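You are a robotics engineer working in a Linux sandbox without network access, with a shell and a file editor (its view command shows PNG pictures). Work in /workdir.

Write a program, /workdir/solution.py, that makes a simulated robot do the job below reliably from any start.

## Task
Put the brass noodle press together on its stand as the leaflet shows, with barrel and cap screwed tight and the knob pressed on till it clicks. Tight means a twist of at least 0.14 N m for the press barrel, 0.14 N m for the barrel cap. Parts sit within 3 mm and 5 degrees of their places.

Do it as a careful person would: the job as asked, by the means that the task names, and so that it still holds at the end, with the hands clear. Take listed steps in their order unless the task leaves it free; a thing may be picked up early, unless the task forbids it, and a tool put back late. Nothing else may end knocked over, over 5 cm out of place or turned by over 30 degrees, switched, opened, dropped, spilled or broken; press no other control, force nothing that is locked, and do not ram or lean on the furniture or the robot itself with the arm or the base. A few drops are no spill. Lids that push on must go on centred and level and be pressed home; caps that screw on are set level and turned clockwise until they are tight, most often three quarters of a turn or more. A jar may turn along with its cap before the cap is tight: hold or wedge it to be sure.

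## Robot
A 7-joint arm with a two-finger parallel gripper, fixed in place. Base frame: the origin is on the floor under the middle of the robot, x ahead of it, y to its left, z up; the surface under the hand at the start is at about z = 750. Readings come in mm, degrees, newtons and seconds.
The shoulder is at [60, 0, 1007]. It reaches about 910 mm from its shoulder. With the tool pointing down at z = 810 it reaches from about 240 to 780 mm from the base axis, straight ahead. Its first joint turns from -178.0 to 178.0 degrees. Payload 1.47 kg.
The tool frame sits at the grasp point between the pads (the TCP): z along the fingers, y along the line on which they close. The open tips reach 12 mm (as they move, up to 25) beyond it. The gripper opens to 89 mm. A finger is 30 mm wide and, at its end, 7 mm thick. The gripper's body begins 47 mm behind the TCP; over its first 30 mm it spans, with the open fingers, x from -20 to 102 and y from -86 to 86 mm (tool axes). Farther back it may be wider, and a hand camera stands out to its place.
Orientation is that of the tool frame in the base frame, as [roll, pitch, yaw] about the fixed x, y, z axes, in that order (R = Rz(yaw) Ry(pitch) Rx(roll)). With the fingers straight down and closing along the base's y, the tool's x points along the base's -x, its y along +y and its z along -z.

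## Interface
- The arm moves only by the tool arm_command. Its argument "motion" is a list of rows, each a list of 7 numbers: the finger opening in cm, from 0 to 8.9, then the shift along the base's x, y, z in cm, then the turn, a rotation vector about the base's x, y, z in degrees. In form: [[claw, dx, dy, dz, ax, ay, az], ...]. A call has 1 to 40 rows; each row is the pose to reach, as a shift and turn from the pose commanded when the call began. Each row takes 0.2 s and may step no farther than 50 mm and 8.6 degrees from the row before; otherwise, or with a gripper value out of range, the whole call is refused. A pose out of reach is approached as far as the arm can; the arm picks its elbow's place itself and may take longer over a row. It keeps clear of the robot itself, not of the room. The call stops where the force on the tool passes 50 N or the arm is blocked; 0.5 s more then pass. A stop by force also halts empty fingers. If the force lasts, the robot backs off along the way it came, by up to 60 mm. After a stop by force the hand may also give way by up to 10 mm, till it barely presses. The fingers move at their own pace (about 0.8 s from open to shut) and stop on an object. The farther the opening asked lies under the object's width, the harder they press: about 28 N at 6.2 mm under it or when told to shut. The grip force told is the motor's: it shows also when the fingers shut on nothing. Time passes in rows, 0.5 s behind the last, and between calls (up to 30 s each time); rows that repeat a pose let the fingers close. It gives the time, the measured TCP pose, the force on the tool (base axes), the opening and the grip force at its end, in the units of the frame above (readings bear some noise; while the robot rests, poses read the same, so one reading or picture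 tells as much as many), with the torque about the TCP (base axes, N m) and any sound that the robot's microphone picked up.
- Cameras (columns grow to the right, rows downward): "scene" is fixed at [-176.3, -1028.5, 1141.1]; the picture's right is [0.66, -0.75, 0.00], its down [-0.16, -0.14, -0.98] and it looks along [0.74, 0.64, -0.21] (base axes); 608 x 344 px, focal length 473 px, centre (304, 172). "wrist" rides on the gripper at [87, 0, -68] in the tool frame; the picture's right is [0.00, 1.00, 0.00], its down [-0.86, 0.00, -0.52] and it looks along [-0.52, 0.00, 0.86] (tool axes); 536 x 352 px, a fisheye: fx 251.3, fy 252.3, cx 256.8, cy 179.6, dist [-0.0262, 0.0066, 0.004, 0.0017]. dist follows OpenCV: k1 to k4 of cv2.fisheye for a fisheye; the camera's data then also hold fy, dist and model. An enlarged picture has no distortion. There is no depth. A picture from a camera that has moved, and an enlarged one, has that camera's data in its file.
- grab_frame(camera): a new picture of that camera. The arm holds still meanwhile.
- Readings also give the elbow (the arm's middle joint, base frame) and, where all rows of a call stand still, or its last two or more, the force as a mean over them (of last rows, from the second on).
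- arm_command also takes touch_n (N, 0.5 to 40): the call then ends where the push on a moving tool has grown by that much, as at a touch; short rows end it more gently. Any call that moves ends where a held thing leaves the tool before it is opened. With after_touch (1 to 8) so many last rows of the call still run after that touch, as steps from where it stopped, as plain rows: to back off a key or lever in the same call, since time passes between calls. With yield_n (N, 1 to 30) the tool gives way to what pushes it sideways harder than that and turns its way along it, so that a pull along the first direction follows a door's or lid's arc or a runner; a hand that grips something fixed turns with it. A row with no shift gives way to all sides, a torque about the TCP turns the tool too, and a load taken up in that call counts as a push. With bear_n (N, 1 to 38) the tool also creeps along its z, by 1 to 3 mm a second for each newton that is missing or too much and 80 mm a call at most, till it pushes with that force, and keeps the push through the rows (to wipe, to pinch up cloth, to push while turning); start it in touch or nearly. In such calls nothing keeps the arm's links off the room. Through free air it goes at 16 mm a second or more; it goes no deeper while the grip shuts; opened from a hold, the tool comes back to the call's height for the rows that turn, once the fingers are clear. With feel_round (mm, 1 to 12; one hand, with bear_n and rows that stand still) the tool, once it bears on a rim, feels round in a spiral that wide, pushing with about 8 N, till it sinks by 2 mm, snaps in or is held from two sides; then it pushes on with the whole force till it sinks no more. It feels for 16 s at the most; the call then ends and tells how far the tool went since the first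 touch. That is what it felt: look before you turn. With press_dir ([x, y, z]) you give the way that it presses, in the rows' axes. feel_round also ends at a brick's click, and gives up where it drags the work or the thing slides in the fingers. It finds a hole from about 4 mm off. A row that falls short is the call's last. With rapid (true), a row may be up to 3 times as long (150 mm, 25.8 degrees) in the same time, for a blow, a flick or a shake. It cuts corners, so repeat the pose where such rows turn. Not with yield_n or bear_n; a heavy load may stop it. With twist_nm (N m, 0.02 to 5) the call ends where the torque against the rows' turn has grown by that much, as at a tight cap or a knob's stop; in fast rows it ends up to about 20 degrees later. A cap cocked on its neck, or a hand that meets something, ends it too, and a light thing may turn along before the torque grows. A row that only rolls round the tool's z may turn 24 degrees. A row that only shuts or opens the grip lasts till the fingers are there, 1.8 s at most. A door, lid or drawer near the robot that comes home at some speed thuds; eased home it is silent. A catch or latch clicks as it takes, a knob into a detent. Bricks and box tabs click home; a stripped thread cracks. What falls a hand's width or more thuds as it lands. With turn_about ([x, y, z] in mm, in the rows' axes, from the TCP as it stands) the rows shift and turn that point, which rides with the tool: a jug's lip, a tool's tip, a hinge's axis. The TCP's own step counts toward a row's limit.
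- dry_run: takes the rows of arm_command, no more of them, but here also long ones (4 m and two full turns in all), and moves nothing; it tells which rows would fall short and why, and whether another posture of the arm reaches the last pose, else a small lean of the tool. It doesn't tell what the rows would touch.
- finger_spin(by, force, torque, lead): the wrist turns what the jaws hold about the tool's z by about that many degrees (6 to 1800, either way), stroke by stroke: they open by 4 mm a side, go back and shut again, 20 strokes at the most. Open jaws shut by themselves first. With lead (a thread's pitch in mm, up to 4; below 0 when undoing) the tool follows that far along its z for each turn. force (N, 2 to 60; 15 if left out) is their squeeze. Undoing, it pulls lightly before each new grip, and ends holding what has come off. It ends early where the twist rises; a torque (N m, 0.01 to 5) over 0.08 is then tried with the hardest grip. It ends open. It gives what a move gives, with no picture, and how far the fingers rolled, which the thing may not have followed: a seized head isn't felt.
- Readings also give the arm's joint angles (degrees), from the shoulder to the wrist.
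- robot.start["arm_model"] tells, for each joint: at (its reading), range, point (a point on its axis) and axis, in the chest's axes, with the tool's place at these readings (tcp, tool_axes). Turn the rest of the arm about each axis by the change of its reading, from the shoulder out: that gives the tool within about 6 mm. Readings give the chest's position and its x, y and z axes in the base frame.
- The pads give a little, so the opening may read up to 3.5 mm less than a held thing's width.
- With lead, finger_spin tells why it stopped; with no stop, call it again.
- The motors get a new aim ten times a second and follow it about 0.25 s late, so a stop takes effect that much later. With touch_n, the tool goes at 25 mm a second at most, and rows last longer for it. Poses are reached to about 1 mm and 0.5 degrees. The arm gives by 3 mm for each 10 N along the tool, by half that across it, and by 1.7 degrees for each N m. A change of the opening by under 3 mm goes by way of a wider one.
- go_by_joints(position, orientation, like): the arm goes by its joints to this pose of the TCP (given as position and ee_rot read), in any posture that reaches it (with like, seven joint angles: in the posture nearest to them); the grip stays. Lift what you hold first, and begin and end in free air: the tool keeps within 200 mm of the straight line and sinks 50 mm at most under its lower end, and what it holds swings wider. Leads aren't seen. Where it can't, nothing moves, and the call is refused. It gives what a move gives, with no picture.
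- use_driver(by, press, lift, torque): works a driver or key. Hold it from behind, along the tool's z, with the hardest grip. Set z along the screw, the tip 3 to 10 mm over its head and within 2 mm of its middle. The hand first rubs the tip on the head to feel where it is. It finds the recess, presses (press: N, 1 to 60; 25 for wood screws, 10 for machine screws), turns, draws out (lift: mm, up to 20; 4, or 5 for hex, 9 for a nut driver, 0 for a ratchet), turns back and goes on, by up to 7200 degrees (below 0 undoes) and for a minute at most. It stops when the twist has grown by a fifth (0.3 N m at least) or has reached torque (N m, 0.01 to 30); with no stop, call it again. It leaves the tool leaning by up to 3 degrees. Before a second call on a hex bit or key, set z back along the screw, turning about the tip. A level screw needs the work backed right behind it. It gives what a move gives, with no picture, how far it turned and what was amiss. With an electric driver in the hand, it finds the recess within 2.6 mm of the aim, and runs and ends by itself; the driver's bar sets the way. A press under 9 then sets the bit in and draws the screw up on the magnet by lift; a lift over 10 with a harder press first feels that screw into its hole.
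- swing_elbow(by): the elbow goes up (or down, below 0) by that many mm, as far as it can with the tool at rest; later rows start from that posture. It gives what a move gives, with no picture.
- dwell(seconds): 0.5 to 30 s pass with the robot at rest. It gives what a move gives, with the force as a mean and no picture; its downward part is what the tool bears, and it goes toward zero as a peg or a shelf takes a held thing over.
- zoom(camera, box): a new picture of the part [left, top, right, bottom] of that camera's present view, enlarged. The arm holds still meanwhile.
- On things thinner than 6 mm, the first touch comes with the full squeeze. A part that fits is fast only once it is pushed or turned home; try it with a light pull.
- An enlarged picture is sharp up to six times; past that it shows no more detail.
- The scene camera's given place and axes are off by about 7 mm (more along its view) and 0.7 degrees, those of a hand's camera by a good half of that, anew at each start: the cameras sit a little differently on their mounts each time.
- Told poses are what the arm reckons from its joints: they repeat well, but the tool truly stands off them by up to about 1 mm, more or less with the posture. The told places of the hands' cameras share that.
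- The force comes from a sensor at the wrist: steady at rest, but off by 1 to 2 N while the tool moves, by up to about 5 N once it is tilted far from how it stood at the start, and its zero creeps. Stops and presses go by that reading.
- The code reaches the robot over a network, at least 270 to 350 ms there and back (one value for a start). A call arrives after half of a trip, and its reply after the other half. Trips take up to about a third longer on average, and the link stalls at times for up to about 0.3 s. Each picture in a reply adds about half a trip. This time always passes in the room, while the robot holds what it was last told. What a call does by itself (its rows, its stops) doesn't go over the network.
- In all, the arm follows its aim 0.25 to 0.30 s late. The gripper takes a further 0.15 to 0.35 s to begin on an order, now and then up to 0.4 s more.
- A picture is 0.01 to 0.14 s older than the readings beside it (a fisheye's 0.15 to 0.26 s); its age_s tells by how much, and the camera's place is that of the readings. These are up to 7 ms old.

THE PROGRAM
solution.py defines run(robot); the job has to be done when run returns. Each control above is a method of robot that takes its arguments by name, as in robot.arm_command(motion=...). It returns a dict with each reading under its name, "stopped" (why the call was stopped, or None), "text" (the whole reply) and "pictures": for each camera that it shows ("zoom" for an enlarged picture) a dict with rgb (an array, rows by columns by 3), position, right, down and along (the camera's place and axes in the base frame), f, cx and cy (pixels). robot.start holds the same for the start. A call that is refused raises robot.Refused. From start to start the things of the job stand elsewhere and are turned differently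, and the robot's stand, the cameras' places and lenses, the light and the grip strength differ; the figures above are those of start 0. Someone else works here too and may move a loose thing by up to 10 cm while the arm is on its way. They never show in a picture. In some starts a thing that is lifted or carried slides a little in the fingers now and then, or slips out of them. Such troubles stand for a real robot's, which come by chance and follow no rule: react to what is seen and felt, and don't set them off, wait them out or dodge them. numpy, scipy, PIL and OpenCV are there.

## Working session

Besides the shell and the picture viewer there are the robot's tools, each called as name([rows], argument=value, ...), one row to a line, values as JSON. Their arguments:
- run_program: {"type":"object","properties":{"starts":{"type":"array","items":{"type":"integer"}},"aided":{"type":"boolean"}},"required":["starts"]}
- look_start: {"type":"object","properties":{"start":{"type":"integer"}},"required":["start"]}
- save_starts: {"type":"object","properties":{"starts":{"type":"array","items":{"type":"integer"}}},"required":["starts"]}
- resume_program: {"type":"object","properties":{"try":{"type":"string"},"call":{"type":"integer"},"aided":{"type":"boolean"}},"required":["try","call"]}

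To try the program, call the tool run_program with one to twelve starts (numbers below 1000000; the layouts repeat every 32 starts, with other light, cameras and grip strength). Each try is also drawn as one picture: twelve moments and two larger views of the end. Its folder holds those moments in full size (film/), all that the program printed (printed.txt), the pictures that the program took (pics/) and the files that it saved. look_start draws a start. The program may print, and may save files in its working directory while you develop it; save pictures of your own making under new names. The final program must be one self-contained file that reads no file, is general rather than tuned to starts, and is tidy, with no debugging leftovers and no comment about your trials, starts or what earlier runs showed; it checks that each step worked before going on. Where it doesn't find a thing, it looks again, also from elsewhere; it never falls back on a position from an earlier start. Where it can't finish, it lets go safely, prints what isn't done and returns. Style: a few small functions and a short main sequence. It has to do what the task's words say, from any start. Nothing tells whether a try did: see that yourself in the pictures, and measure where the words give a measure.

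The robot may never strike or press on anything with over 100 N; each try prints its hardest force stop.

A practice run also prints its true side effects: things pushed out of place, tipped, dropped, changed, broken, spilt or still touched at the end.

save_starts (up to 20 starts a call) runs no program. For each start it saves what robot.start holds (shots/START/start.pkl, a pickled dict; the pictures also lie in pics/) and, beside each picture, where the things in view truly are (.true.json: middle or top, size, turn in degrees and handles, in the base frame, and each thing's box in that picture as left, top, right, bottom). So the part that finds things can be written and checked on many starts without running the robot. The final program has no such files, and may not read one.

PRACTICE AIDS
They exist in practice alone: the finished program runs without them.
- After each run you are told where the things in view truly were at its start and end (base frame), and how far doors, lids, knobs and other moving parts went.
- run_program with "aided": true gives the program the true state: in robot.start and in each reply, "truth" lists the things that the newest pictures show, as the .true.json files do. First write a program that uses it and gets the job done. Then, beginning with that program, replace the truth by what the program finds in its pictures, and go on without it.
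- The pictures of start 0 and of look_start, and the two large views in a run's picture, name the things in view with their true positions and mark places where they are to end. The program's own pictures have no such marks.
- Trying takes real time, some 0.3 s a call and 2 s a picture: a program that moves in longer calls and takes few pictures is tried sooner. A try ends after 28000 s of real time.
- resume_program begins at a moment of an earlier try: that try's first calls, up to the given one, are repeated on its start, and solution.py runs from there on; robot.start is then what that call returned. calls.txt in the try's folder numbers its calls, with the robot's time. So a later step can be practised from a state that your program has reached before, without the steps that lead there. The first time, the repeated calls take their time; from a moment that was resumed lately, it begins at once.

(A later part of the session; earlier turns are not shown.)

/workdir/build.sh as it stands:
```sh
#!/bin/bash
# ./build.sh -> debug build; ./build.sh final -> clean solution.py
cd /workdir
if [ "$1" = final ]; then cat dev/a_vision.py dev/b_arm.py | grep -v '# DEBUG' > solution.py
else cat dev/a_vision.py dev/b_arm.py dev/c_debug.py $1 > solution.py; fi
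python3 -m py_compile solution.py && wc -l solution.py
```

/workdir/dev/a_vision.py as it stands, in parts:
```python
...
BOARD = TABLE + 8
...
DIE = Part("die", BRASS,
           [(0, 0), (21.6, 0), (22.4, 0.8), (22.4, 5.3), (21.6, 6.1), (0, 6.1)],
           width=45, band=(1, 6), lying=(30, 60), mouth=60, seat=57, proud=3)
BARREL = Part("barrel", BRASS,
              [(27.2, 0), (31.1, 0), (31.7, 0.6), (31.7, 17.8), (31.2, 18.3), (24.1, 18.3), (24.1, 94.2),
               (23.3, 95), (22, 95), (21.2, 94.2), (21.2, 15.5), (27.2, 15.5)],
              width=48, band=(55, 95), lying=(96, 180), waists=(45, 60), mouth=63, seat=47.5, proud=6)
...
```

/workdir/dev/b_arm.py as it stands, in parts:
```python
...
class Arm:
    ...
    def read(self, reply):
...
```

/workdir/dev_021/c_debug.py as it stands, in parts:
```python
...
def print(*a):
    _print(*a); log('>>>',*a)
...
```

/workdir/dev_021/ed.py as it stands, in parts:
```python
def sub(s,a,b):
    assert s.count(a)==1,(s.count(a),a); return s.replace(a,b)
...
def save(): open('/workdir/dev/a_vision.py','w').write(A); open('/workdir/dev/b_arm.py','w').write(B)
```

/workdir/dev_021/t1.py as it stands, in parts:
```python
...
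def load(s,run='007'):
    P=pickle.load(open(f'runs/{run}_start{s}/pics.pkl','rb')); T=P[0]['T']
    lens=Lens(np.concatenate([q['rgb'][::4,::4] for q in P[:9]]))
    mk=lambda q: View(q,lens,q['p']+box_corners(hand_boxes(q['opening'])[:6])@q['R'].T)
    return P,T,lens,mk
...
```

```bash
cd /workdir && sed -n 1,420p dev/b_arm.py
```

```text
# ---------------------------------------------------------------- moving

def azimuth(point):
    return bearing(point - SHOULDER)


def distance_out(point):
    return np.linalg.norm((point - SHOULDER)[..., :2], axis=-1)


def relative_yaw(hand):
    """Where the camera stands out: 0 is away from the robot, and the wrist's stop is near 180."""
    return (bearing(hand.turn[:, 1]) + 90 - azimuth(hand.position) + 180) % 360 - 180


def slack(hand):
    """How much farther the arm could stretch."""
    wrist = (hand.position - SHOULDER) @ hand.turn - [0, 0, 247]
    return 642 - np.hypot(wrist[2], np.hypot(*wrist[:2]) - 76)


def within_reach(hand, farthest=np.inf):
    """The pose, drawn toward the robot as far as is needed."""
    inward = -2 * unit((hand.position - SHOULDER) * [1, 1, 0])
    while distance_out(hand.position) > (400 if slack(hand) < 0 else farthest):
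        hand = shifted(hand, inward)
    return hand


def shifted(hand, shift):
    return Hand(hand.position + shift, hand.turn)


def in_world(hand, pose):
    return Pose(hand.position + hand.turn @ pose.foot, hand.turn @ pose.axis)


def in_hand(hand, pose):
    return Pose((pose.foot - hand.position) @ hand.turn, pose.axis @ hand.turn)


def slant(hold):
    """The tool's pitch when the part that it holds is upright."""
    return np.degrees(np.arctan2(-hold.axis[0], -hold.axis[2]))


def holding_at(hold, foot, yaw, part_tilt=0):
    """The hand's pose that puts the held part's foot at this point, with this tilt."""
    turn = euler(180, slant(hold) - np.sign(slant(hold)) * part_tilt, yaw)
    return Hand(foot - turn @ hold.foot, turn)


def difference(start, end):
    """Shift and rotation vector from one pose of the hand to another."""
    return end.position - start.position, Rotation.from_matrix(end.turn @ start.turn.T).as_rotvec(degrees=True)


def subdivide(waypoints, step):
    """The straight way through the waypoints, in steps short enough for one row each."""
    path = waypoints[:1]
    for start, end in zip(waypoints, waypoints[1:]):
        shift, turn = difference(start, end)
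        count = int(max(np.linalg.norm(shift) / step, np.linalg.norm(turn) / 8) + 0.97)
        path += [Hand(start.position + t * shift, Rotation.from_rotvec(t * turn, True).as_matrix() @ start.turn)
                 for t in np.linspace(0, 1, count + 1)[1:]]
    return path


class Arm:
    """The robot's controls in absolute poses; part is what it holds, and hold that part's pose in the hand."""

    def __init__(self, robot):
        self.robot = robot
        self.lens = Lens(robot.start["pictures"]["wrist"]["rgb"])
        self.claw = OPEN
        self.part = self.hold = None
        self.read(robot.start)

    def read(self, reply):
        self.reply = reply
        self.hand = Hand(np.array(reply["position"]), euler(*reply["ee_rot"]))
        self.opening, self.touched = reply["opening"], bool(reply["stopped"])
        trace(self)  # DEBUG
        if self.part and (self.opening < self.part.width - 6 or "left the" in (reply["stopped"] or "")):
            name, self.part = self.part.name, None
            raise Setback(f"the {name} slipped out of the fingers")
        return reply

    def command(self, moves, **options):
        rows = [[self.claw / 10, *map(float, shift / 10), *map(float, turn)] for shift, turn in moves]
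        return self.read(self.robot.arm_command(motion=rows, **options))

    def stay(self, rows=2, **options):
        return self.command([np.zeros((2, 3))] * rows, **options)

    def grip(self, opening):
        self.part, self.claw = None, float(min(opening, OPEN))
        self.stay()

    def follow(self, waypoints, step, **options):
        """Go straight through the waypoints as far as the arm can; returns the distance left."""
        path = subdivide([self.hand, *waypoints], step)
        for i in range(0, len(path) - 1, 20):
            stretch = path[i + 1:i + 21]
            reply = self.command([difference(path[i], hand) for hand in stretch], **options)
            if reply["stopped"] or np.linalg.norm(stretch[-1].position - self.hand.position) > 10:
                break
        return np.linalg.norm(waypoints[-1].position - self.hand.position)

    def touch(self, hand, force=4):
        """Go slowly toward a pose until something is touched; returns the distance left."""
        return self.follow([hand], 4, touch_n=force)

    def move(self, *waypoints, step=30):
        """Go through free air. If the shoulder meets its stop, drawing the hand in frees it."""
        left = self.follow(waypoints, step)
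        if left > 3: log("   short by", round(left, 1), self.reply["joint angles"], self.reply["text"][:200].split("time_s")[0])  # DEBUG
        if left > 10:
            if abs(self.reply["joint angles"][0]) > 170:
                self.touch(within_reach(self.hand, distance_out(self.hand.position) - 60))
            raise Setback("the arm did not get through")

    def picture(self, box, solids):
        zoomed = self.robot.zoom(camera="wrist", box=[int(v) for v in box])["pictures"]["zoom"]
        fingers = self.hand.position + lattice(hand_boxes(self.opening)[:6]) @ self.hand.turn.T
        keep(self, zoomed)  # DEBUG
        return View(zoomed, self.lens, fingers, solids)

    def look(self, point, radius, solids=()):
        """An enlarged picture of what lies within the radius of a point."""
        start = self.robot.start
        fisheye = start["pictures"]["wrist"]
        mount = np.array([fisheye[k] for k in ("right", "down", "along")]) @ euler(*start["ee_rot"])
        ray = mount @ ((point - self.hand.position) @ self.hand.turn - CAMERA)
        centre = [fisheye["cx"], fisheye["cy"]] + fisheye["f"] * np.radians(tilt(unit(ray))) * unit(ray[:2])
        half = np.clip(fisheye["f"] * radius / np.linalg.norm(ray), 35, 130)
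        centre = np.clip(centre, half, np.array(fisheye["rgb"].shape[1::-1]) - half)
        return self.picture([*(centre - half), *(centre + half)], solids)


class Bench:
    """What is known of the table: the parts' poses, the press so far, the board and other things."""

    def __init__(self):
        self.poses = {}
        self.mounted = []
        self.press = STAND
        self.board = self.spots = self.clutter = np.zeros((0, 3))
        self.failed_grips = []
        self.scans = cycle(SCANS)

    def add(self, part):
        self.mounted.append(part)
        self.poses.pop(part)
        self.press = Shape(*self.press.sections, *(section + [0, part.seat] for section in part.sections))

    def place(self, part):
        return Pose(self.poses[STAND].foot + part.seat * UP, UP)

    def on_press(self, part):
        return part in self.poses and np.linalg.norm(self.poses[part].foot - self.place(part).foot) < 15

    def solids(self):
        return [(self.press, self.poses[STAND])]

    def bore(self):
        """The hollow of the press, in which no loose part lies."""
        top = min(self.press.height, PLUNGER.mouth) - 5
        return [(Shape([(0, 0), (24, 0), (24, top), (0, top)]), self.poses[STAND])]

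    def obstacles(self, but=None):
        loose = [part.points(pose) for part, pose in self.poses.items() if part is not but]
        return np.vstack([np.zeros((0, 3))] + loose + [part.points(self.place(part)) for part in self.mounted])

    def skyline(self):
        """The height of the tallest thing, wherever it may stand."""
        return self.obstacles()[:, 2].max(initial=BOARD + PLUNGER.height)

    def relief(self, but):
        """A map of how high things stand, each taken 20 mm wider than it is."""
        legs = STAND.points(self.poses[STAND]) * [1, 1, 0] + (TABLE + 47) * UP
        points = np.vstack([self.obstacles(but), self.clutter, legs])
        heights = np.full(GRID_SHAPE[:2], BOARD + 8)
        np.maximum.at(heights, cells(points), points[:, 2])
        return ndimage.maximum_filter(heights, 11)

    def chart(self, volume):
        """Note the board, free spots well inside it, and whatever else stands up from the table."""
        layer = int((BOARD - GRID_ORIGIN[2]) / VOXEL)
        patches, _ = ndimage.label(volume[WOOD, :, :, layer:layer + 1] > 0.7)
        board = patches == 1 + np.bincount(patches.ravel(), minlength=2)[1:].argmax()
        inner = ndimage.distance_transform_edt(board) > 40 / VOXEL
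        self.board, spots = (GRID_ORIGIN + VOXEL * (np.argwhere(area) + [0, 0, layer]) for area in (board, inner))
        self.spots = spots[::1 + len(spots) // 60]
        patches, _ = ndimage.label(volume[EDGE] > 0.9, np.ones((3, 3, 3)))
        marks = GRID_ORIGIN + VOXEL * np.argwhere((patches > 0) & (np.bincount(patches.ravel()) > 5)[patches])
        self.clutter = marks[(marks[:, 2] > BOARD + 8) & (cKDTree(self.obstacles()).query(marks)[0] > 20)]


def way(arm, via, goal):
    """Poses from here past a point to the goal: the tool points down between, and the wrist avoids its stop."""
    first, last = relative_yaw(arm.hand), relative_yaw(goal)
    if abs(first) > 120 and first * arm.reply["joint angles"][6] > 0:
        first -= 360 * np.sign(first)
    stops = [*np.linspace(arm.hand.position, via, 3), *np.linspace(via, goal.position, 3)[1:]]
    between = [Hand(p, euler(180, 0, azimuth(p) + yaw)) for p, yaw in zip(stops, np.linspace(first, last, 5))]
    height = min(arm.hand.position[2], goal.position[2])
    return subdivide([within_reach(Hand(np.r_[p[:2], height], turn)) for p, turn in (arm.hand, *between, goal)], 28)


def travel(arm, bench, goal, hover=False):
    """Go to a pose, or hover over it. The empty hand keeps high; a part is carried low, round or over things."""
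    body = np.vstack(lattice(hand_boxes(arm.part.width if arm.part else 30), (3, 3, 5)))
    relief, vias = np.full(GRID_SHAPE[:2], bench.skyline()), [(arm.hand.position + goal.position) / 2]
    if arm.part:
        body, relief = np.vstack([body, arm.part.points(arm.hold)]), bench.relief(arm.part)
        vias += list(bench.spots[::3])

    def rises(path):
        swept = (position + body @ turn.T for position, turn in path)
        needed = [(relief[cells(points)] - points[:, 2]).max() for points in swept]
        return np.maximum(ndimage.maximum_filter1d(needed, 3) + CLEARANCE, 0)

    path = min((way(arm, via, goal) for via in vias), key=lambda path: (rises(path) + 10).sum())
    path = [shifted(hand, rise * UP) for hand, rise in zip(path, rises(path))]
    arm.move(*map(within_reach, [*path, shifted(goal, hover * rises([goal]) * UP)]))


def overhead(radius, angle, side, pitch=0):
    """A pose high over the table, at this distance and bearing from the shoulder."""
    position = SHOULDER * [1, 1, 0] + revolve(np.array([radius, TABLE + 350]), np.radians(angle))
    return Hand(position, euler(180, pitch, angle + side))


def square_up(arm, bench, toward):
    """Set the elbow upright on the way to a pose, so that the shoulder keeps away from its stop."""
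    angle, side = float(azimuth(toward.position)), float(np.clip(relative_yaw(toward), -150, 150))
    travel(arm, bench, overhead(475, angle, side))
    with suppress(arm.robot.Refused):
        arm.read(arm.robot.go_by_joints(position=overhead(550, angle, side).position.tolist(),
                                        orientation=[180, 0, (angle + side + 180) % 360 - 180],
                                        like=[angle, 16, 0, 75, 0, 89, -side]))


# ---------------------------------------------------------------- finding things

def look_around(arm, bench, point, radius, solids, offsets, sides=(-120, 0, 120)):
    """Pictures of a point from several sides, the hand standing back from it by the offsets in turn."""
    views = []
    for side, offset in zip(sides[::-1] if relative_yaw(arm.hand) > 0 else sides, cycle(offsets)):
        turn = euler(180, 0, azimuth(point) + side)
        position = np.r_[point[:2], max(TABLE + 215, point[2] + 110)] + offset * turn[:, 0]
        travel(arm, bench, within_reach(Hand(position, turn), 620), hover=True)
        views.append(arm.look(point, radius, solids))
    return views


def scan(arm, bench, radius, angles):
    """Wide pictures of the whole work area."""
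    views = []
    arm.claw = OPEN
    for angle in angles:
        side = 125 if relative_yaw(arm.hand) > 0 else -125
        hands = overhead(radius, angle, side), overhead(radius + 70, angle, 0, -12), overhead(radius, angle, -side)
        square_up(arm, bench, hands[0])
        for hand in hands:
            travel(arm, bench, hand)
            views.append(arm.picture([127, 0, 387, 260], ()))
    square_up(arm, bench, arm.hand)
    return views


def find_stand(arm, bench, views):
    """Find the stand in wide views, then look closely and calibrate the camera on it."""
    starts = [Pose(np.r_[pose.foot[:2], TABLE], UP) for pose in guesses(STAND, carve(views), [UP], 3)]
    for pose in starts:
        close = look_around(arm, bench, pose.foot + 30 * UP, 90, (), (-5, 70), (-140, -70, 0, 70, 140))
        lens = arm.lens
        before = lens.shift, lens.turn
        found = fit(bench.press, pose, views + close, (16, 12, 8, 5, 3, 2, 1, 1), UP, lens)
        log("stand", found, lens.shift.round(2), np.degrees(lens.turn).round(2))  # DEBUG
        if found.score > SURE:
            bench.poses[STAND] = found.pose
            return close
        lens.shift, lens.turn = before
    raise Setback("the stand was not found")


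def survey(arm, bench):
    """Look over the table, each time from other places. For the part that is next, any hint is kept."""
    loose = PARTS[len(bench.mounted):]
    views = scan(arm, bench, *next(bench.scans))
    views += find_stand(arm, bench, views)
    views = [view.behind(bench.solids() + bench.bore()) for view in views]
    volume, placed = carve(views), fit_on_press(bench, loose[0], views)
    for part in loose:
        found = search(part, volume, views)
        if part is loose[0] and placed.score > SURE:
            found = best([found, placed])
        if part is loose[0] and found.score < SURE:
            found = search(part, volume, views, effort=12)
        log("survey", part.name, found)  # DEBUG
        bench.poses.pop(part, None)
        if found.score > (0 if part is loose[0] else FAINT):
            bench.poses[part] = found.pose
    bench.chart(volume)


def fit_on_press(bench, part, views):
    """The part's fit near its place, level or cocked. Only its rod tells the plunger from the empty bore."""
    foot, views = bench.place(part).foot, [view.behind(bench.solids()) for view in views]
    level = best(fit(part, Pose(foot + rise * UP, UP), views, (3, 2, 1)) for rise in (0, part.proud))
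    cocked = best(fit(part, Pose(foot + (part.proud + 2) * UP, axis), views, (6, 4, 3, 2, 1))
                  for axis in leaning([6], 60))
    score, pose = cocked if cocked.score > level.score + 0.05 else level
    empty = part is PLUNGER and colour_share(BRASS, pose.foot + np.outer(STEEL_ROD, pose.axis), views) > 0.35
    return Fit(0.0 if empty else score, pose)


def follow_stand(bench, views):
    """Measure the stand's position anew."""
    found = best(fit(bench.press, bench.poses[STAND], views, spans, UP) for spans in ((3, 2, 1), (12, 8, 5, 3, 2, 1)))
    log("press", found, views=views, shape=bench.press)  # DEBUG
    if found.score < SURE:
        raise Setback("the stand is not where it was")
    bench.poses[STAND] = found.pose


def locate(arm, bench, part):
    """Measure a part's pose from close by, where it is thought to be."""
    if part not in bench.poses:
        raise Setback(f"the {part.name} was not found")
    pose = bench.poses[part]
    middle = pose.foot + part.height / 2 * pose.axis
    offsets = [70 - 0.5 * (middle[2] - TABLE)]
    arm.claw = OPEN
    if bench.on_press(part):
        views = look_around(arm, bench, middle, 75, [(part, pose)], offsets)
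        follow_stand(bench, views)
        found = fit_on_press(bench, part, views)
    else:
        views = look_around(arm, bench, middle, np.hypot(part.radius, part.height / 2) + 20, bench.solids(), offsets)
        found = refine(part, pose, views)
    log("locate", part.name, found, views=views, shape=part)  # DEBUG
    if found.score < SURE:
        raise Setback(f"the {part.name} is not where it was")
    pose = fit_holes(found.pose, views) if part is DIE else found.pose
    bench.poses[part] = part.leaned(pose, UP) if tilt(pose.axis) < 2.5 else pose
    return pose


def reconcile(part, seen, expected):
    """One picture tells distance and lean only roughly; within its error, keep to the hold expected."""
    if np.linalg.norm(seen.axis - expected.axis) < np.radians(2.5):
        seen = part.leaned(seen, expected.axis)
    ray = unit(seen.foot - CAMERA)
    across, along = (expected.foot - seen.foot)[::2] / ray[::2]
    return Pose(seen.foot + np.clip(np.median([0, across, along]), -3, 3) * ray, seen.axis)


def measure_hold(arm):
    """See how the part really sits between the pads; it may have slid or swung there."""
    part, hand = arm.part, arm.hand
    pose = in_world(hand, arm.hold)
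    view = arm.look(pose.foot + part.height / 2 * pose.axis, np.hypot(part.radius, part.height / 3) + 12)
    pad = np.array([0, 0, fingertip(arm.opening) - 8])
    swung = [Pose(pad + turn @ (arm.hold.foot - pad) + drop * UP, turn @ arm.hold.axis)
             for turn in (euler(0, angle, 0) for angle in (-10, 0, 10)) for drop in (0, 6, 12)]
    near = fit(part, pose, [view], plane=hand.turn[:, 1])
    far = best_fit(part, [in_world(hand, hold) for hold in swung], [view], hand.turn[:, 1])
    found = far if far.score > near.score + 0.03 + np.linalg.norm(far.pose.axis - pose.axis) / 2 else near
    log("hold", part.name, Fit(found.score, in_hand(hand, found.pose)), "was", arm.hold.foot.round(1), round(near.score, 2), views=[view], shape=part, pose=found.pose)  # DEBUG
    if found.score < FAINT:
        raise Setback(f"the {part.name} is not clearly seen in the hand")
    arm.hold = reconcile(part, in_hand(hand, found.pose), arm.hold)
    log("   taken", arm.hold.foot.round(1), round(slant(arm.hold), 1))  # DEBUG


# ---------------------------------------------------------------- choosing grips and places

def gaps(hand, boxes, points):
    """The distance from each point to the nearest of the hand's boxes."""
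    local = ((points - hand.position) @ hand.turn)[:, None]
    return np.linalg.norm(np.maximum(np.maximum(boxes[:, 0] - local, local - boxes[:, 1]), 0), axis=2).min(1)


def crowding(hand, boxes, obstacles, clutter, room):
    """A cost for coming within this room of parts, or near other things, which may be taller than they look."""
    gap = gaps(hand, boxes, obstacles).min(initial=room)
    near = clutter[np.linalg.norm(clutter - hand.position, axis=1) < 250]
    brushed = [(gaps(hand, boxes, near + rise * UP) < 10).sum() for rise in (0, 80)]
    return 400 * (gap < 3) + 60 * max(1 - gap / room, 0) ** 2 + np.sqrt(brushed) @ [3, 1]


def lowest(hand, boxes):
    return hand.position[2] + (lattice(boxes) @ hand.turn[2]).min()


def resting_hand(part, hold, spot, yaw, part_tilt):
    """The hand's pose that rests the held part on a spot."""
    hand = holding_at(hold, spot, yaw, part_tilt)
    points = part.points(in_world(hand, hold))
    return shifted(hand, spot - np.r_[points[:, :2].mean(0), points[:, 2].min()])


def best_rest(part, hold):
    """The most upright way to set the part down from this hold with the hand clear of the board."""
    boxes = hand_boxes(part.width)
    for angle in (0, *part.lying):
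        hand = resting_hand(part, hold, np.zeros(3), 0, angle)
        if lowest(hand, boxes[:6]) > 0.5 and lowest(hand, boxes[6:]) > 8 and hand.turn[2, 2] < -0.08:
            return angle
    return 180


def grip_at(part, point, turn, pitch, room, most=20):
    """The hand's pose that closes on a point, and its bite: how far the fingertips reach past that point."""
    bite = min((room - 15 * abs(np.sin(np.radians(pitch)))) / np.cos(np.radians(pitch)), most)
```

```bash
cd /workdir && sed -n '421,$p' dev/b_arm.py
```

```text
    return Hand(point - (fingertip(part.width) - bite) * turn[:, 2], turn), bite


def grips_along(part, pose):
    """Grips along the axis of a part that stands."""
    point = pose.foot + np.mean(part.band) * pose.axis
    for yaw, pitch in product(range(0, 360, 15), (0, -15, -30)):
        yield grip_at(part, point, frame(pose.axis) @ euler(180, pitch, yaw), pitch, np.ptp(part.band) / 2)


def grips_across(part, pose):
    """Grips from above on a part that leans or lies; the thin die may be taken off the pads' middle."""
    flipped, bottom = tilt(pose.axis) > 160, part.points(pose)[:, 2].min()
    base = frame(-pose.axis) if flipped else np.eye(3)
    yaws = range(0, 360, 20) if flipped else bearing(pose.axis) + np.array([0, 180])
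    for yaw, pitch, waist, aside in product(yaws, range(-10, 36, 5), part.waists, (0, -8, 8) if part is DIE else [0]):
        turn = base @ euler(180, pitch, yaw)
        point = pose.foot + waist * pose.axis + aside * turn[:, 0]
        for floor, most in {(bottom, 20), (bottom, 10), (max(bottom, BOARD), 10)}:
            yield grip_at(part, point, turn, pitch, point[2] - floor - 2, most)


def likeness(hand, other):
    """1 for the same grip, falling toward 0 as the two differ."""
    _, closing, pointing = abs(np.diag(hand.turn.T @ other.turn))
    return (closing * pointing ** 3) ** 4 * np.exp(-(np.linalg.norm(hand.position - other.position) / 25) ** 2)


def plan_grip(bench, part, pose):
    """The grip that has room and is most use: best along the axis, else one to stand the part up with."""
    boxes, obstacles = hand_boxes(part.width + PLAY), bench.obstacles(part)

    def cost(option):
        hand, bite = option
        if bite < 1:
            return np.inf
        hold = in_hand(hand, pose)
        back = shifted(hand, -standoff(part, hand, pose) * hand.turn[:, 2])
        return (crowding(hand, boxes, obstacles, bench.clutter, 25)
                + 500 * (min(slack(hand), slack(back)) < 0)
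                + 500 * (lowest(hand, boxes[6:]) < BOARD + 6)
                + 300 * (min(gaps(hand, boxes[:6], bench.board).min(initial=9), lowest(hand, boxes) - TABLE) < 0.5)
                + 150 * sum(likeness(hand, failed) for failed in bench.failed_grips)
                + 100 * (abs(slant(hold)) > 5) + 0.5 * abs(slant(hold)) + 1.5 * best_rest(part, hold)
                + 6 * max(8 - bite, 0) + max(abs(relative_yaw(hand)) - 140, 0) + abs(relative_yaw(hand) + 60) / 50)

    options = list(grips_along(part, pose)) if tilt(pose.axis) < 35 else []
    if tilt(pose.axis) >= (12 if part is DIE else 35):
        options += grips_across(part, pose)
    hand, bite = min(options, key=cost)
    log("grip", part.name, "cost", round(cost((hand, bite))), "bite", round(bite, 1), "yaw", round(relative_yaw(hand)), "slant", round(slant(in_hand(hand, pose))), "rest", best_rest(part, in_hand(hand, pose)))  # DEBUG
    return hand, bite


def standoff(part, hand, pose):
    """How far back along the tool the fingertips are clear of the part."""
    local = part.points(in_hand(hand, pose))
    return fingertip(part.width) - local[abs(local[:, 0]) < 20, 2].min() + 8


def plan_rest(arm, bench):
    """Where on the board to set the held part down, the hand coming from the side if it must lean."""
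    part, obstacles = arm.part, bench.obstacles(arm.part)[::3]
    held = part.points(arm.hold)
    boxes = np.concatenate([hand_boxes(part.width + PLAY), [[held.min(0) - 25, held.max(0) + 25]]])
    if not len(bench.spots):
        raise Setback("no free place was found on the board")
    angle = best_rest(part, arm.hold)
    options = [resting_hand(part, arm.hold, spot, azimuth(spot) + side, angle)
               for spot in bench.spots for side in (-115, -90, 90, 115)]
    return min(options, key=lambda hand: crowding(hand, boxes, obstacles, bench.clutter, 70)
               + 0.05 * abs(distance_out(hand.position) - 500) + 5 * max(20 - slack(hand), 0))


def plan_stand_place(bench):
    """The nearest clear place on the table from which the whole press is in reach."""
    foot = bench.poses[STAND].foot
    spots = foot + np.array(list(product(range(-120, 121, 5), range(-120, 121, 5), [0])))
    things = np.vstack([bench.board, bench.obstacles(STAND)])[:, :2]
    known_table = ConvexHull(np.vstack([things, STAND.points(bench.poses[STAND])[:, :2]])).equations
    inside = -(spots[:, :2] @ known_table[:, :2].T + known_table[:, 2]).max(1)
    gap = cKDTree(things).query(spots[:, :2])[0] - STAND.radius
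    cost = (np.linalg.norm(spots - foot, axis=1) + 8 * np.maximum(distance_out(spots) - PRESS_REACH + 5, 0)
            + 50 * np.maximum(45 - inside, 0) + 50 * np.maximum(6 - gap, 0) + np.maximum(30 - gap, 0))
    return spots[cost.argmin()]


def working_yaw(bench, part):
    """The tool's yaw at the press: the camera to one side, where it has most room."""
    foot = bench.place(part).foot
    position = foot + (part.band[0] + fingertip(part.width)) * UP
    boxes = hand_boxes(part.width + PLAY)
    others = bench.obstacles(part)
    others = others[np.linalg.norm((others - foot)[:, :2], axis=1) > 40]
    return max((azimuth(foot) + side for side in (-60, -90, 60, 90, -130, 130)),
               key=lambda yaw: min(gaps(Hand(position, euler(180, 0, yaw)), boxes, others).min(), 20))


# ---------------------------------------------------------------- handling

def check_unmoved(arm, bench, part):
    """Take a last look that the part is still there."""
    pose = bench.poses[part]
    middle = pose.foot + part.height / 2 * pose.axis
    view = arm.look(middle, np.hypot(part.radius, part.height / 2) + 10, bench.solids())
    seen = fit(part, pose, [view], (3, 2, 1), plane=view.axes[2] if tilt(pose.axis) > 35 else pose.axis)
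    log("last look", part.name, seen, views=[view], shape=part)  # DEBUG
    if seen.score < (SURE + FAINT) / 2 or np.linalg.norm(seen.pose.foot - pose.foot) > 4:
        raise Setback(f"the {part.name} is not where it was")


def close_on(arm, part):
    arm.grip(0)
    if abs(arm.opening - part.width) > 4:
        raise Setback(f"the fingers did not close on the {part.name}")


def pick(arm, bench, part):
    """Close on a part; a grip counts as failed until it has worked."""
    pose = bench.poses[part]
    hand, bite = plan_grip(bench, part, pose)
    back = -hand.turn[:, 2]
    clear = shifted(hand, standoff(part, hand, pose) * back)
    bench.failed_grips.append(hand)
    arm.claw = part.width + PLAY
    square_up(arm, bench, hand)
    travel(arm, bench, shifted(clear, 12 * back))
    check_unmoved(arm, bench, part)
    if arm.touch(hand) > max(bite - 4, 2.5):
        arm.move(clear, step=10)
        raise Setback(f"the fingers met something on their way to the {part.name}")
    close_on(arm, part)
    bench.failed_grips.pop()
    hold = in_hand(arm.hand, pose)
    arm.part, arm.hold = part, Pose(hold.foot * [1, 0, 1], unit(hold.axis * [1, 0, 1]))


def release(arm, bench):
    """Let go of the held part and draw the fingers back from it."""
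    part, pose = arm.part, in_world(arm.hand, arm.hold)
    bench.poses[part] = pose
    arm.grip(part.width + PLAY)
    arm.move(within_reach(shifted(arm.hand, -standoff(part, arm.hand, pose) * arm.hand.turn[:, 2])), step=10)


def set_down(arm, bench):
    """Rest the held part on the board, as upright as the grip allows."""
    hand = plan_rest(arm, bench)
    travel(arm, bench, shifted(hand, 20 * UP))
    arm.touch(shifted(hand, -12 * UP))
    log("set down", hand.position.round(), round(arm.hand.position[2] - hand.position[2], 1))  # DEBUG
    release(arm, bench)


def bring_stand_near(arm, bench):
    """Lift the stand toward the robot if the top of the press would be out of reach."""
    foot = bench.poses[STAND].foot
    if distance_out(foot) <= PRESS_REACH or BARREL in bench.mounted or bench.on_press(BARREL):
        return
    shift = plan_stand_place(bench) - foot
    pick(arm, bench, STAND)
    start = arm.hand
    arm.move(shifted(start, 8 * UP), shifted(start, shift + 8 * UP), step=8)
    arm.touch(shifted(start, shift - 4 * UP), force=12)
    release(arm, bench)
    survey(arm, bench)


def aim_at_press(arm, bench, yaw):
    """With the part in hand, measure once more where the press stands; returns the point to aim at."""
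    part, stand = arm.part, bench.poses[STAND]
    hand = holding_at(arm.hold, stand.foot + (part.mouth + CLEARANCE) * UP, yaw)
    travel(arm, bench, shifted(hand, -45 * hand.turn[:, 0]), hover=True)
    view = arm.look(stand.foot + bench.press.height / 3 * UP, 90, [(part, in_world(arm.hand, arm.hold))])
    follow_stand(bench, [view])
    return bench.poses[STAND].foot


def lower_in(arm, goal):
    """Lower the held part toward the goal, feeling round where it catches; returns whether it came to rest there."""
    caught = np.inf
    while True:
        proud = arm.touch(shifted(goal, -12 * UP)) - 12
        log("insert", arm.part.name, "proud", round(proud, 1), arm.touched)  # DEBUG
        if arm.touched and proud < arm.part.proud + 5:
            return True
        if not arm.touched or proud > caught - 1.5:
            return False
        arm.stay(5, bear_n=4, feel_round=3, press_dir=[0, 0, -1])
        caught, goal = proud, Hand(np.r_[arm.hand.position[:2], goal.position[2]], goal.turn)


def insert(arm, bench):
    """Put the held part into its place and let go; one that resists being drawn back has caught on."""
    part = arm.part
    yaw = working_yaw(bench, part)
    for _ in range(3):
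        foot = aim_at_press(arm, bench, yaw)
        measure_hold(arm)
        if abs(slant(arm.hold)) > 10:
            return set_down(arm, bench)
        bench.poses[part] = bench.place(part)
        above = holding_at(arm.hold, foot + (part.mouth + 7) * UP, yaw)
        rise = (above.position - arm.hand.position) * UP
        arm.move(shifted(arm.hand, rise) if rise[2] > 0 else within_reach(shifted(above, -rise)), above, step=15)
        if lower_in(arm, holding_at(arm.hold, foot + part.seat * UP, yaw)):
            return release(arm, bench)
        if arm.touch(above, force=7) > 4 and arm.touched:
            return release(arm, bench)
    raise Setback(f"the {part.name} would not go in")


def straddle(arm, bench, part, opening, height):
    """Bring the tool down the press's axis until the fingertips are at this height on the part."""
    foot = np.r_[bench.poses[STAND].foot[:2], bench.poses[part].foot[2]]
    hand = Hand(foot + (height + fingertip(min(opening, part.width))) * UP, euler(180, 0, working_yaw(bench, part)))
    arm.claw = opening
    travel(arm, bench, shifted(hand, (part.height - height + 10) * UP))
    if arm.touch(hand) > 3:
        raise Setback(f"the fingers met something above the {part.name}")


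def screw(arm, bench, part):
    """Turn the part clockwise until the wrist feels it tight."""
    straddle(arm, bench, part, part.width + 2 * PLAY, part.band[0])
    for _ in range(3):
        close_on(arm, part)
        reply = arm.read(arm.robot.finger_spin(by=540, lead=THREAD_PITCH, torque=TWIST, force=25))
        arm.claw = arm.opening
        if "torque asked for" in reply["text"]:
            return
    raise Setback(f"the {part.name} did not get tight")


def click(arm, bench, part):
    """Press the knob home, then lift it a little: the plunger's weight must hang on it."""
    straddle(arm, bench, part, 0, part.height + 3)
    arm.stay(15, bear_n=20)
    arm.follow([shifted(arm.hand, 30 * UP)], step=15)
    straddle(arm, bench, part, part.width + PLAY, part.band[0])
    unloaded = arm.stay(5)["mean force"][2]
    close_on(arm, part)
    start = arm.hand
    arm.move(shifted(start, 5 * UP), step=2)
    weight = unloaded - arm.stay(5)["mean force"][2]
    log("pull", round(weight, 2))  # DEBUG
    arm.touch(shifted(start, -2 * UP), force=5)
    arm.grip(part.width + PLAY)
    if weight < 1.8:
        raise Setback("the knob did not click on")


FASTENING = {BARREL: screw, CAP: screw, KNOB: click}


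def has_entered(bench, part, pose):
    """Whether the part sits in its place, if only loosely or cocked."""
    offset = part.leaned(pose, UP).foot - bench.place(part).foot
    return tilt(pose.axis) < 20 and np.hypot(*offset[:2]) < 10 and offset[2] < part.proud + 8


def is_home(bench, part, pose):
    """Whether the part is level, on the press's axis and down on its seat."""
    offset = pose.foot + part.band[1] * (pose.axis - UP) - bench.place(part).foot
    log("offset", part.name, offset.round(1), round(tilt(pose.axis), 1))  # DEBUG
    return tilt(pose.axis) < (2.8 if part is DIE else 5) and np.hypot(*offset[:2]) < 2.8 and offset[2] < 2.3


def install(arm, bench, part):
    """Look at the part and do whatever it needs next, until it is seen home and fast."""
    for _ in range(8):
        pose = locate(arm, bench, part)
        if part in FASTENING and has_entered(bench, part, pose):
            FASTENING[part](arm, bench, part)
            bench.poses[part] = bench.place(part)
            if not is_home(bench, part, locate(arm, bench, part)):
                raise Setback(f"the {part.name} is fast but not seen home")
            return bench.add(part)
        if part not in FASTENING and is_home(bench, part, pose):
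            return bench.add(part)
        pick(arm, bench, part)
        if abs(slant(arm.hold)) < 8:
            insert(arm, bench)
        else:
            set_down(arm, bench)
    raise Setback(f"the {part.name} does not come to sit in its place")


def let_go(arm, bench):
    """Put down whatever is held and raise the open hand."""
    if arm.part:
        set_down(arm, bench)
    arm.grip(arm.opening + PLAY)
    travel(arm, bench, shifted(arm.hand, 10 * UP), hover=True)


def persist(arm, bench, part):
    """Install a part, beginning anew with an empty hand and a survey after each setback."""
    for attempt in range(TRIES):
        try:
            if attempt or not bench.poses:
                let_go(arm, bench)
                survey(arm, bench)
            bring_stand_near(arm, bench)
            install(arm, bench, part)
            return True
        except (Setback, arm.robot.Refused) as setback:
            print(f"Setback: {setback}.")
    return False


def run(robot):
    arm, bench = Arm(robot), Bench()
    if all(persist(arm, bench, part) for part in PARTS):
        print("The press is put together.")
    else:
        print(f"Not done: fitting the {', '.join(part.name for part in PARTS[len(bench.mounted):])}.")
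    with suppress(Setback, robot.Refused):
        let_go(arm, bench)
```

```bash
cd /workdir && cat pic.py dev/ed.py dev/c_debug.py && grep -h "set down" runs/02[01]_start*/log.txt | head -40; ls runs/021_start74 runs/021_start74/film
```

```text
# python3 pic.py out cols size crop run:n,n,n ...
import sys,glob
from PIL import Image, ImageDraw
out,cols,size,crop=sys.argv[1],int(sys.argv[2]),int(sys.argv[3]),float(sys.argv[4]); ims=[]
for a in sys.argv[5:]:
    run,ns=a.split(':'); F=sorted(glob.glob(f'/workdir/runs/{run}/pics/*_zoom.png'),key=lambda f:int(f.split('/')[-1].split('_')[0]))
    for n in ns.split(','):
        im=Image.open(F[int(n)]).convert('RGB'); w=im.width; c=int(w*(1-crop)/2)
        im=im.crop((c,c,w-c,w-c)).resize((size,size),Image.LANCZOS); ImageDraw.Draw(im).text((3,3),f'{run} #{n}',fill=(0,255,0)); ims.append(im)
M=Image.new('RGB',(cols*size,-(-len(ims)//cols)*size))
for i,im in enumerate(ims): M.paste(im,(i%cols*size,i//cols*size))
M.save(out,quality=90)
def sub(s,a,b):
    assert s.count(a)==1,(s.count(a),a); return s.replace(a,b)
def between(s,a,b,new):
    i=s.index(a); j=s.index(b,i) if b else len(s); return s[:i]+new+s[j:]
A=open('/workdir/dev/a_vision.py').read(); B=open('/workdir/dev/b_arm.py').read()
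def save(): open('/workdir/dev/a_vision.py','w').write(A); open('/workdir/dev/b_arm.py','w').write(B)


import pickle as _pk, time as _t
from PIL import Image as _Im
_P, _TILES, _ARM = [], [], []
_NAME={'stand':'press stand','die':'noodle die','barrel':'press barrel','plunger':'plunger','cap':'barrel cap','knob':'wooden knob'}
_LOG=open('log.txt','w'); _TR=open('trace.txt','w'); _print=print
def print(*a):
    _print(*a); log('>>>',*a)
def trace(arm):
    if not _ARM: _ARM.append(arm)
    l=arm.reply; extra=[x for x in l['text'].split('chest axes')[-1].split('\n')[1:] if not x.startswith('mean force')]
    _print(l['time_s'],l['position'],l['ee_rot'],'F',l['ft_force'],'M',l['moment'],'o',l['opening'],l['gripper_force'],'J',[round(j) for j in l['joint angles']],extra,file=_TR,flush=True)
    extra=[x[:170] for x in extra if 'as much as was asked' not in x and not x.startswith('strokes')]
    if extra: log('   !',*extra)
def keep(arm,q):
    _P.append(dict({k:v for k,v in q.items() if k!='rgb'},p=arm.hand.position,R=arm.hand.turn,opening=arm.opening,shift=arm.lens.shift,turn=arm.lens.turn,cast=arm.lens.cast,t=arm.reply['time_s'])); q['n']=len(_P)-1
def log(*a,views=None,shape=None,pose=None):
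    out=[]
    for x in a:
        if isinstance(x,Fit):
            if x.pose is None: out.append('none'); continue
            out.append(f'{x.score:.2f} {x.pose.foot.round(1)} tilt {tilt(x.pose.axis):.1f} to {bearing(x.pose.axis):.0f}'); pose=pose or x.pose
        else: out.append(str(x))
    t=_ARM[0].reply['time_s'] if _ARM else 0
    if views:
        out.append('#'+str(views[0].picture['n']))
        for v in views: _P[v.picture['n']].update(tag=a[0],part=getattr(shape,'name','press'),pose=tuple(pose))
        v=views[0]; im=v.picture['rgb'].copy()
        for p in v.project(v.edges(shape,pose,1)[0]): cv2.circle(im,tuple(int(round(float(c))) for c in p),1,(0,255,255),-1)
        cv2.putText(im,f'{t:.0f} {a[0]} #{v.picture["n"]}',(5,28),0,.9,(0,255,0),2); _TILES.append(cv2.resize(im,(300,300),interpolation=cv2.INTER_AREA))
    _print(f'{t:.0f}',*out,file=_LOG,flush=True)
_run=run
def run(robot):
    try: _run(robot)
    finally:
        _pk.dump(_P,open('meta.pkl','wb')); T=_TILES+[np.zeros((300,300,3),np.uint8)]*(-len(_TILES)%6)
        if T: _Im.fromarray(np.vstack([np.hstack(T[i:i+6]) for i in range(0,len(T),6)])).save('fits.jpg',quality=88)
394 set down [482.  87. 809.] 0.2
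505 set down [584. -61. 839.] 9.0
643 set down [ 516. -204.  794.] -0.5
380 set down [559.  19. 787.] 2.4
423 set down [558. -36. 811.] 1.7
837 set down [550. 105. 785.] -0.8
883 set down [550. 103. 788.] -1.3
205 set down [584.  27. 838.] 0.7
505 set down [560.  13. 783.] 1.7
505 set down [579.  82. 815.] 0.4
803 set down [546. 107. 792.] 0.4
200 set down [580. 118. 840.] 4.2
429 set down [476. 120. 810.] -0.2
726 set down [539. 106. 786.] 0.3
774 set down [555. 108. 787.] 0.2
runs/021_start74:
calls.txt
film
film.png
fits.jpg
log.txt
meta.pkl
pics
printed.txt
solution.py
trace.txt

runs/021_start74/film:
00_0s.png
01_27s.png
02_53s.png
03_102s.png
04_136s.png
05_174s.png
06_267s.png
07_377s.png
08_471s.png
09_609s.png
10_820s.png
11_997s.png
```

View /workdir/start0/pics/000_wrist.png

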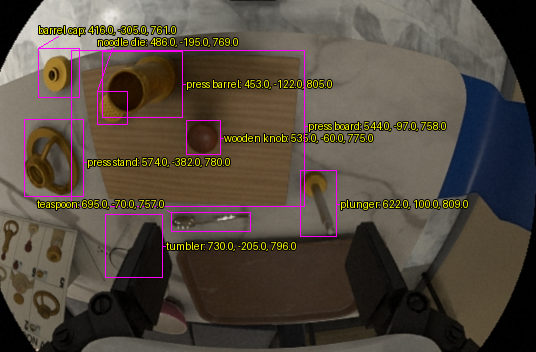

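```bash
cd /workdir && python3 - <<'E'
import json,glob
for s in range(16):
    for f in glob.glob(f'shots/{s}/pics/*.true.json')+glob.glob(f'shots/{s}/*.true.json'):
        t=json.load(open(f))
        L=t if isinstance(t,list) else t.get('things',t)
        d=[x for x in L if 'die' in x['name']]
        b=[x for x in L if 'board' in x['name']]
        if d: print(s,{k:v for k,v in d[0].items() if k not in('box','name')}, b and {k:v for k,v in b[0].items() if k not in('box','name')}); break
E
```

```text
0 {'centre': [486.0, -195.0, 769.0], 'size': [45.0, 45.0, 6.0], 'yaw': -92.0, 'tilt': 0, 'foot_top_z': [766.0, 772.0]} {'centre': [544.0, -97.0, 758.0], 'size': [320.0, 230.0, 16.0], 'yaw': -92.0, 'tilt': 0, 'foot_top_z': [750.0, 766.0]}
1 {'centre': [487.0, -139.0, 769.0], 'size': [45.0, 45.0, 6.0], 'yaw': -89.0, 'tilt': 0, 'foot_top_z': [766.0, 772.0]} {'centre': [540.0, -38.0, 758.0], 'size': [320.0, 230.0, 16.0], 'yaw': -89.0, 'tilt': 0, 'foot_top_z': [750.0, 766.0]}
2 {'centre': [603.0, -40.0, 769.0], 'size': [45.0, 45.0, 6.0], 'yaw': -90.0, 'tilt': 0, 'foot_top_z': [766.0, 772.0]} {'centre': [658.0, 60.0, 758.0], 'size': [320.0, 230.0, 16.0], 'yaw': -90.0, 'tilt': 0, 'foot_top_z': [750.0, 766.0]}
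3 {'centre': [603.0, -140.0, 769.0], 'size': [45.0, 45.0, 6.0], 'yaw': -90.0, 'tilt': 0, 'foot_top_z': [766.0, 772.0]} {'centre': [658.0, -40.0, 758.0], 'size': [320.0, 230.0, 16.0], 'yaw': -90.0, 'tilt': 0, 'foot_top_z': [750.0, 766.0]}
4 {'centre': [553.0, -90.0, 769.0], 'size': [45.0, 45.0, 6.0], 'yaw': -90.0, 'tilt': 0, 'foot_top_z': [766.0, 772.0]} {'centre': [608.0, 10.0, 758.0], 'size': [320.0, 230.0, 16.0], 'yaw': -90.0, 'tilt': 0, 'foot_top_z': [750.0, 766.0]}
5 {'centre': [553.0, -90.0, 769.0], 'size': [45.0, 45.0, 6.0], 'yaw': -90.0, 'tilt': 0, 'foot_top_z': [766.0, 772.0]} []
6 {'centre': [453.0, -190.0, 769.0], 'size': [45.0, 45.0, 6.0], 'yaw': -90.0, 'tilt': 0, 'foot_top_z': [766.0, 772.0]} []
7 {'centre': [445.0, -127.0, 769.0], 'size': [45.0, 45.0, 6.0], 'yaw': -91.0, 'tilt': 0, 'foot_top_z': [766.0, 772.0]} {'centre': [502.0, -28.0, 758.0], 'size': [320.0, 230.0, 16.0], 'yaw': -91.0, 'tilt': 0, 'foot_top_z': [750.0, 766.0]}
8 {'centre': [503.0, -90.0, 769.0], 'size': [45.0, 45.0, 6.0], 'yaw': -90.0, 'tilt': 0, 'foot_top_z': [766.0, 772.0]} {'centre': [558.0, 10.0, 758.0], 'size': [320.0, 230.0, 16.0], 'yaw': -90.0, 'tilt': 0, 'foot_top_z': [750.0, 766.0]}
9 {'centre': [503.0, -90.0, 769.0], 'size': [45.0, 45.0, 6.0], 'yaw': -90.0, 'tilt': 0, 'foot_top_z': [766.0, 772.0]} {'centre': [558.0, 10.0, 758.0], 'size': [320.0, 230.0, 16.0], 'yaw': -90.0, 'tilt': 0, 'foot_top_z': [750.0, 766.0]}
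10 {'centre': [493.0, -46.0, 769.0], 'size': [45.0, 45.0, 6.0], 'yaw': -91.0, 'tilt': 0, 'foot_top_z': [766.0, 772.0]} {'centre': [550.0, 54.0, 758.0], 'size': [320.0, 230.0, 16.0], 'yaw': -91.0, 'tilt': 0, 'foot_top_z': [750.0, 766.0]}
11 {'centre': [503.0, -190.0, 769.0], 'size': [45.0, 45.0, 6.0], 'yaw': -90.0, 'tilt': 0, 'foot_top_z': [766.0, 772.0]} []
12 {'centre': [503.0, -40.0, 769.0], 'size': [45.0, 45.0, 6.0], 'yaw': -90.0, 'tilt': 0, 'foot_top_z': [766.0, 772.0]} []
13 {'centre': [499.0, -92.0, 769.0], 'size': [45.0, 45.0, 6.0], 'yaw': -88.0, 'tilt': 0, 'foot_top_z': [766.0, 772.0]} []
14 {'centre': [445.0, -86.0, 769.0], 'size': [45.0, 45.0, 6.0], 'yaw': -88.0, 'tilt': 0, 'foot_top_z': [766.0, 772.0]} {'centre': [496.0, 16.0, 758.0], 'size': [320.0, 230.0, 16.0], 'yaw': -88.0, 'tilt': 0, 'foot_top_z': [750.0, 766.0]}
15 {'centre': [444.0, -140.0, 769.0], 'size': [45.0, 45.0, 6.0], 'yaw': -88.0, 'tilt': 0, 'foot_top_z': [766.0, 772.0]} {'centre': [496.0, -39.0, 758.0], 'size': [320.0, 230.0, 16.0], 'yaw': -88.0, 'tilt': 0, 'foot_top_z': [750.0, 766.0]}
```

```bash
cd /workdir && cp -r dev dev_027 && python3 - <<'E'
exec(open('dev/ed.py').read())
A=sub(A,"lying=(30, 60), mouth=60","lying=(30, 60, 90), mouth=60")
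B=sub(B,"""        self.failed_grips = []
""","""        self.pegs = np.zeros(3)
        self.failed_grips = []
""")
B=sub(B,'''        """Note the board, free spots well inside it, and whatever else stands up from the table."""
''','''        """Note the board, spots well inside it and off the die's pegs, and what else stands on the table."""
        if DIE in self.poses and 4 < self.poses[DIE].foot[2] - BOARD < 12:
            self.pegs = self.poses[DIE].foot
''')
B=sub(B,"""        self.spots = spots[::1 + len(spots) // 60]
""","""        spots = spots[np.linalg.norm(spots - self.pegs, axis=1) > DIE.radius + BARREL.radius]
        self.spots = spots[::1 + len(spots) // 60]
""")
save()
E
./build.sh
```

```text
1235 solution.py
```

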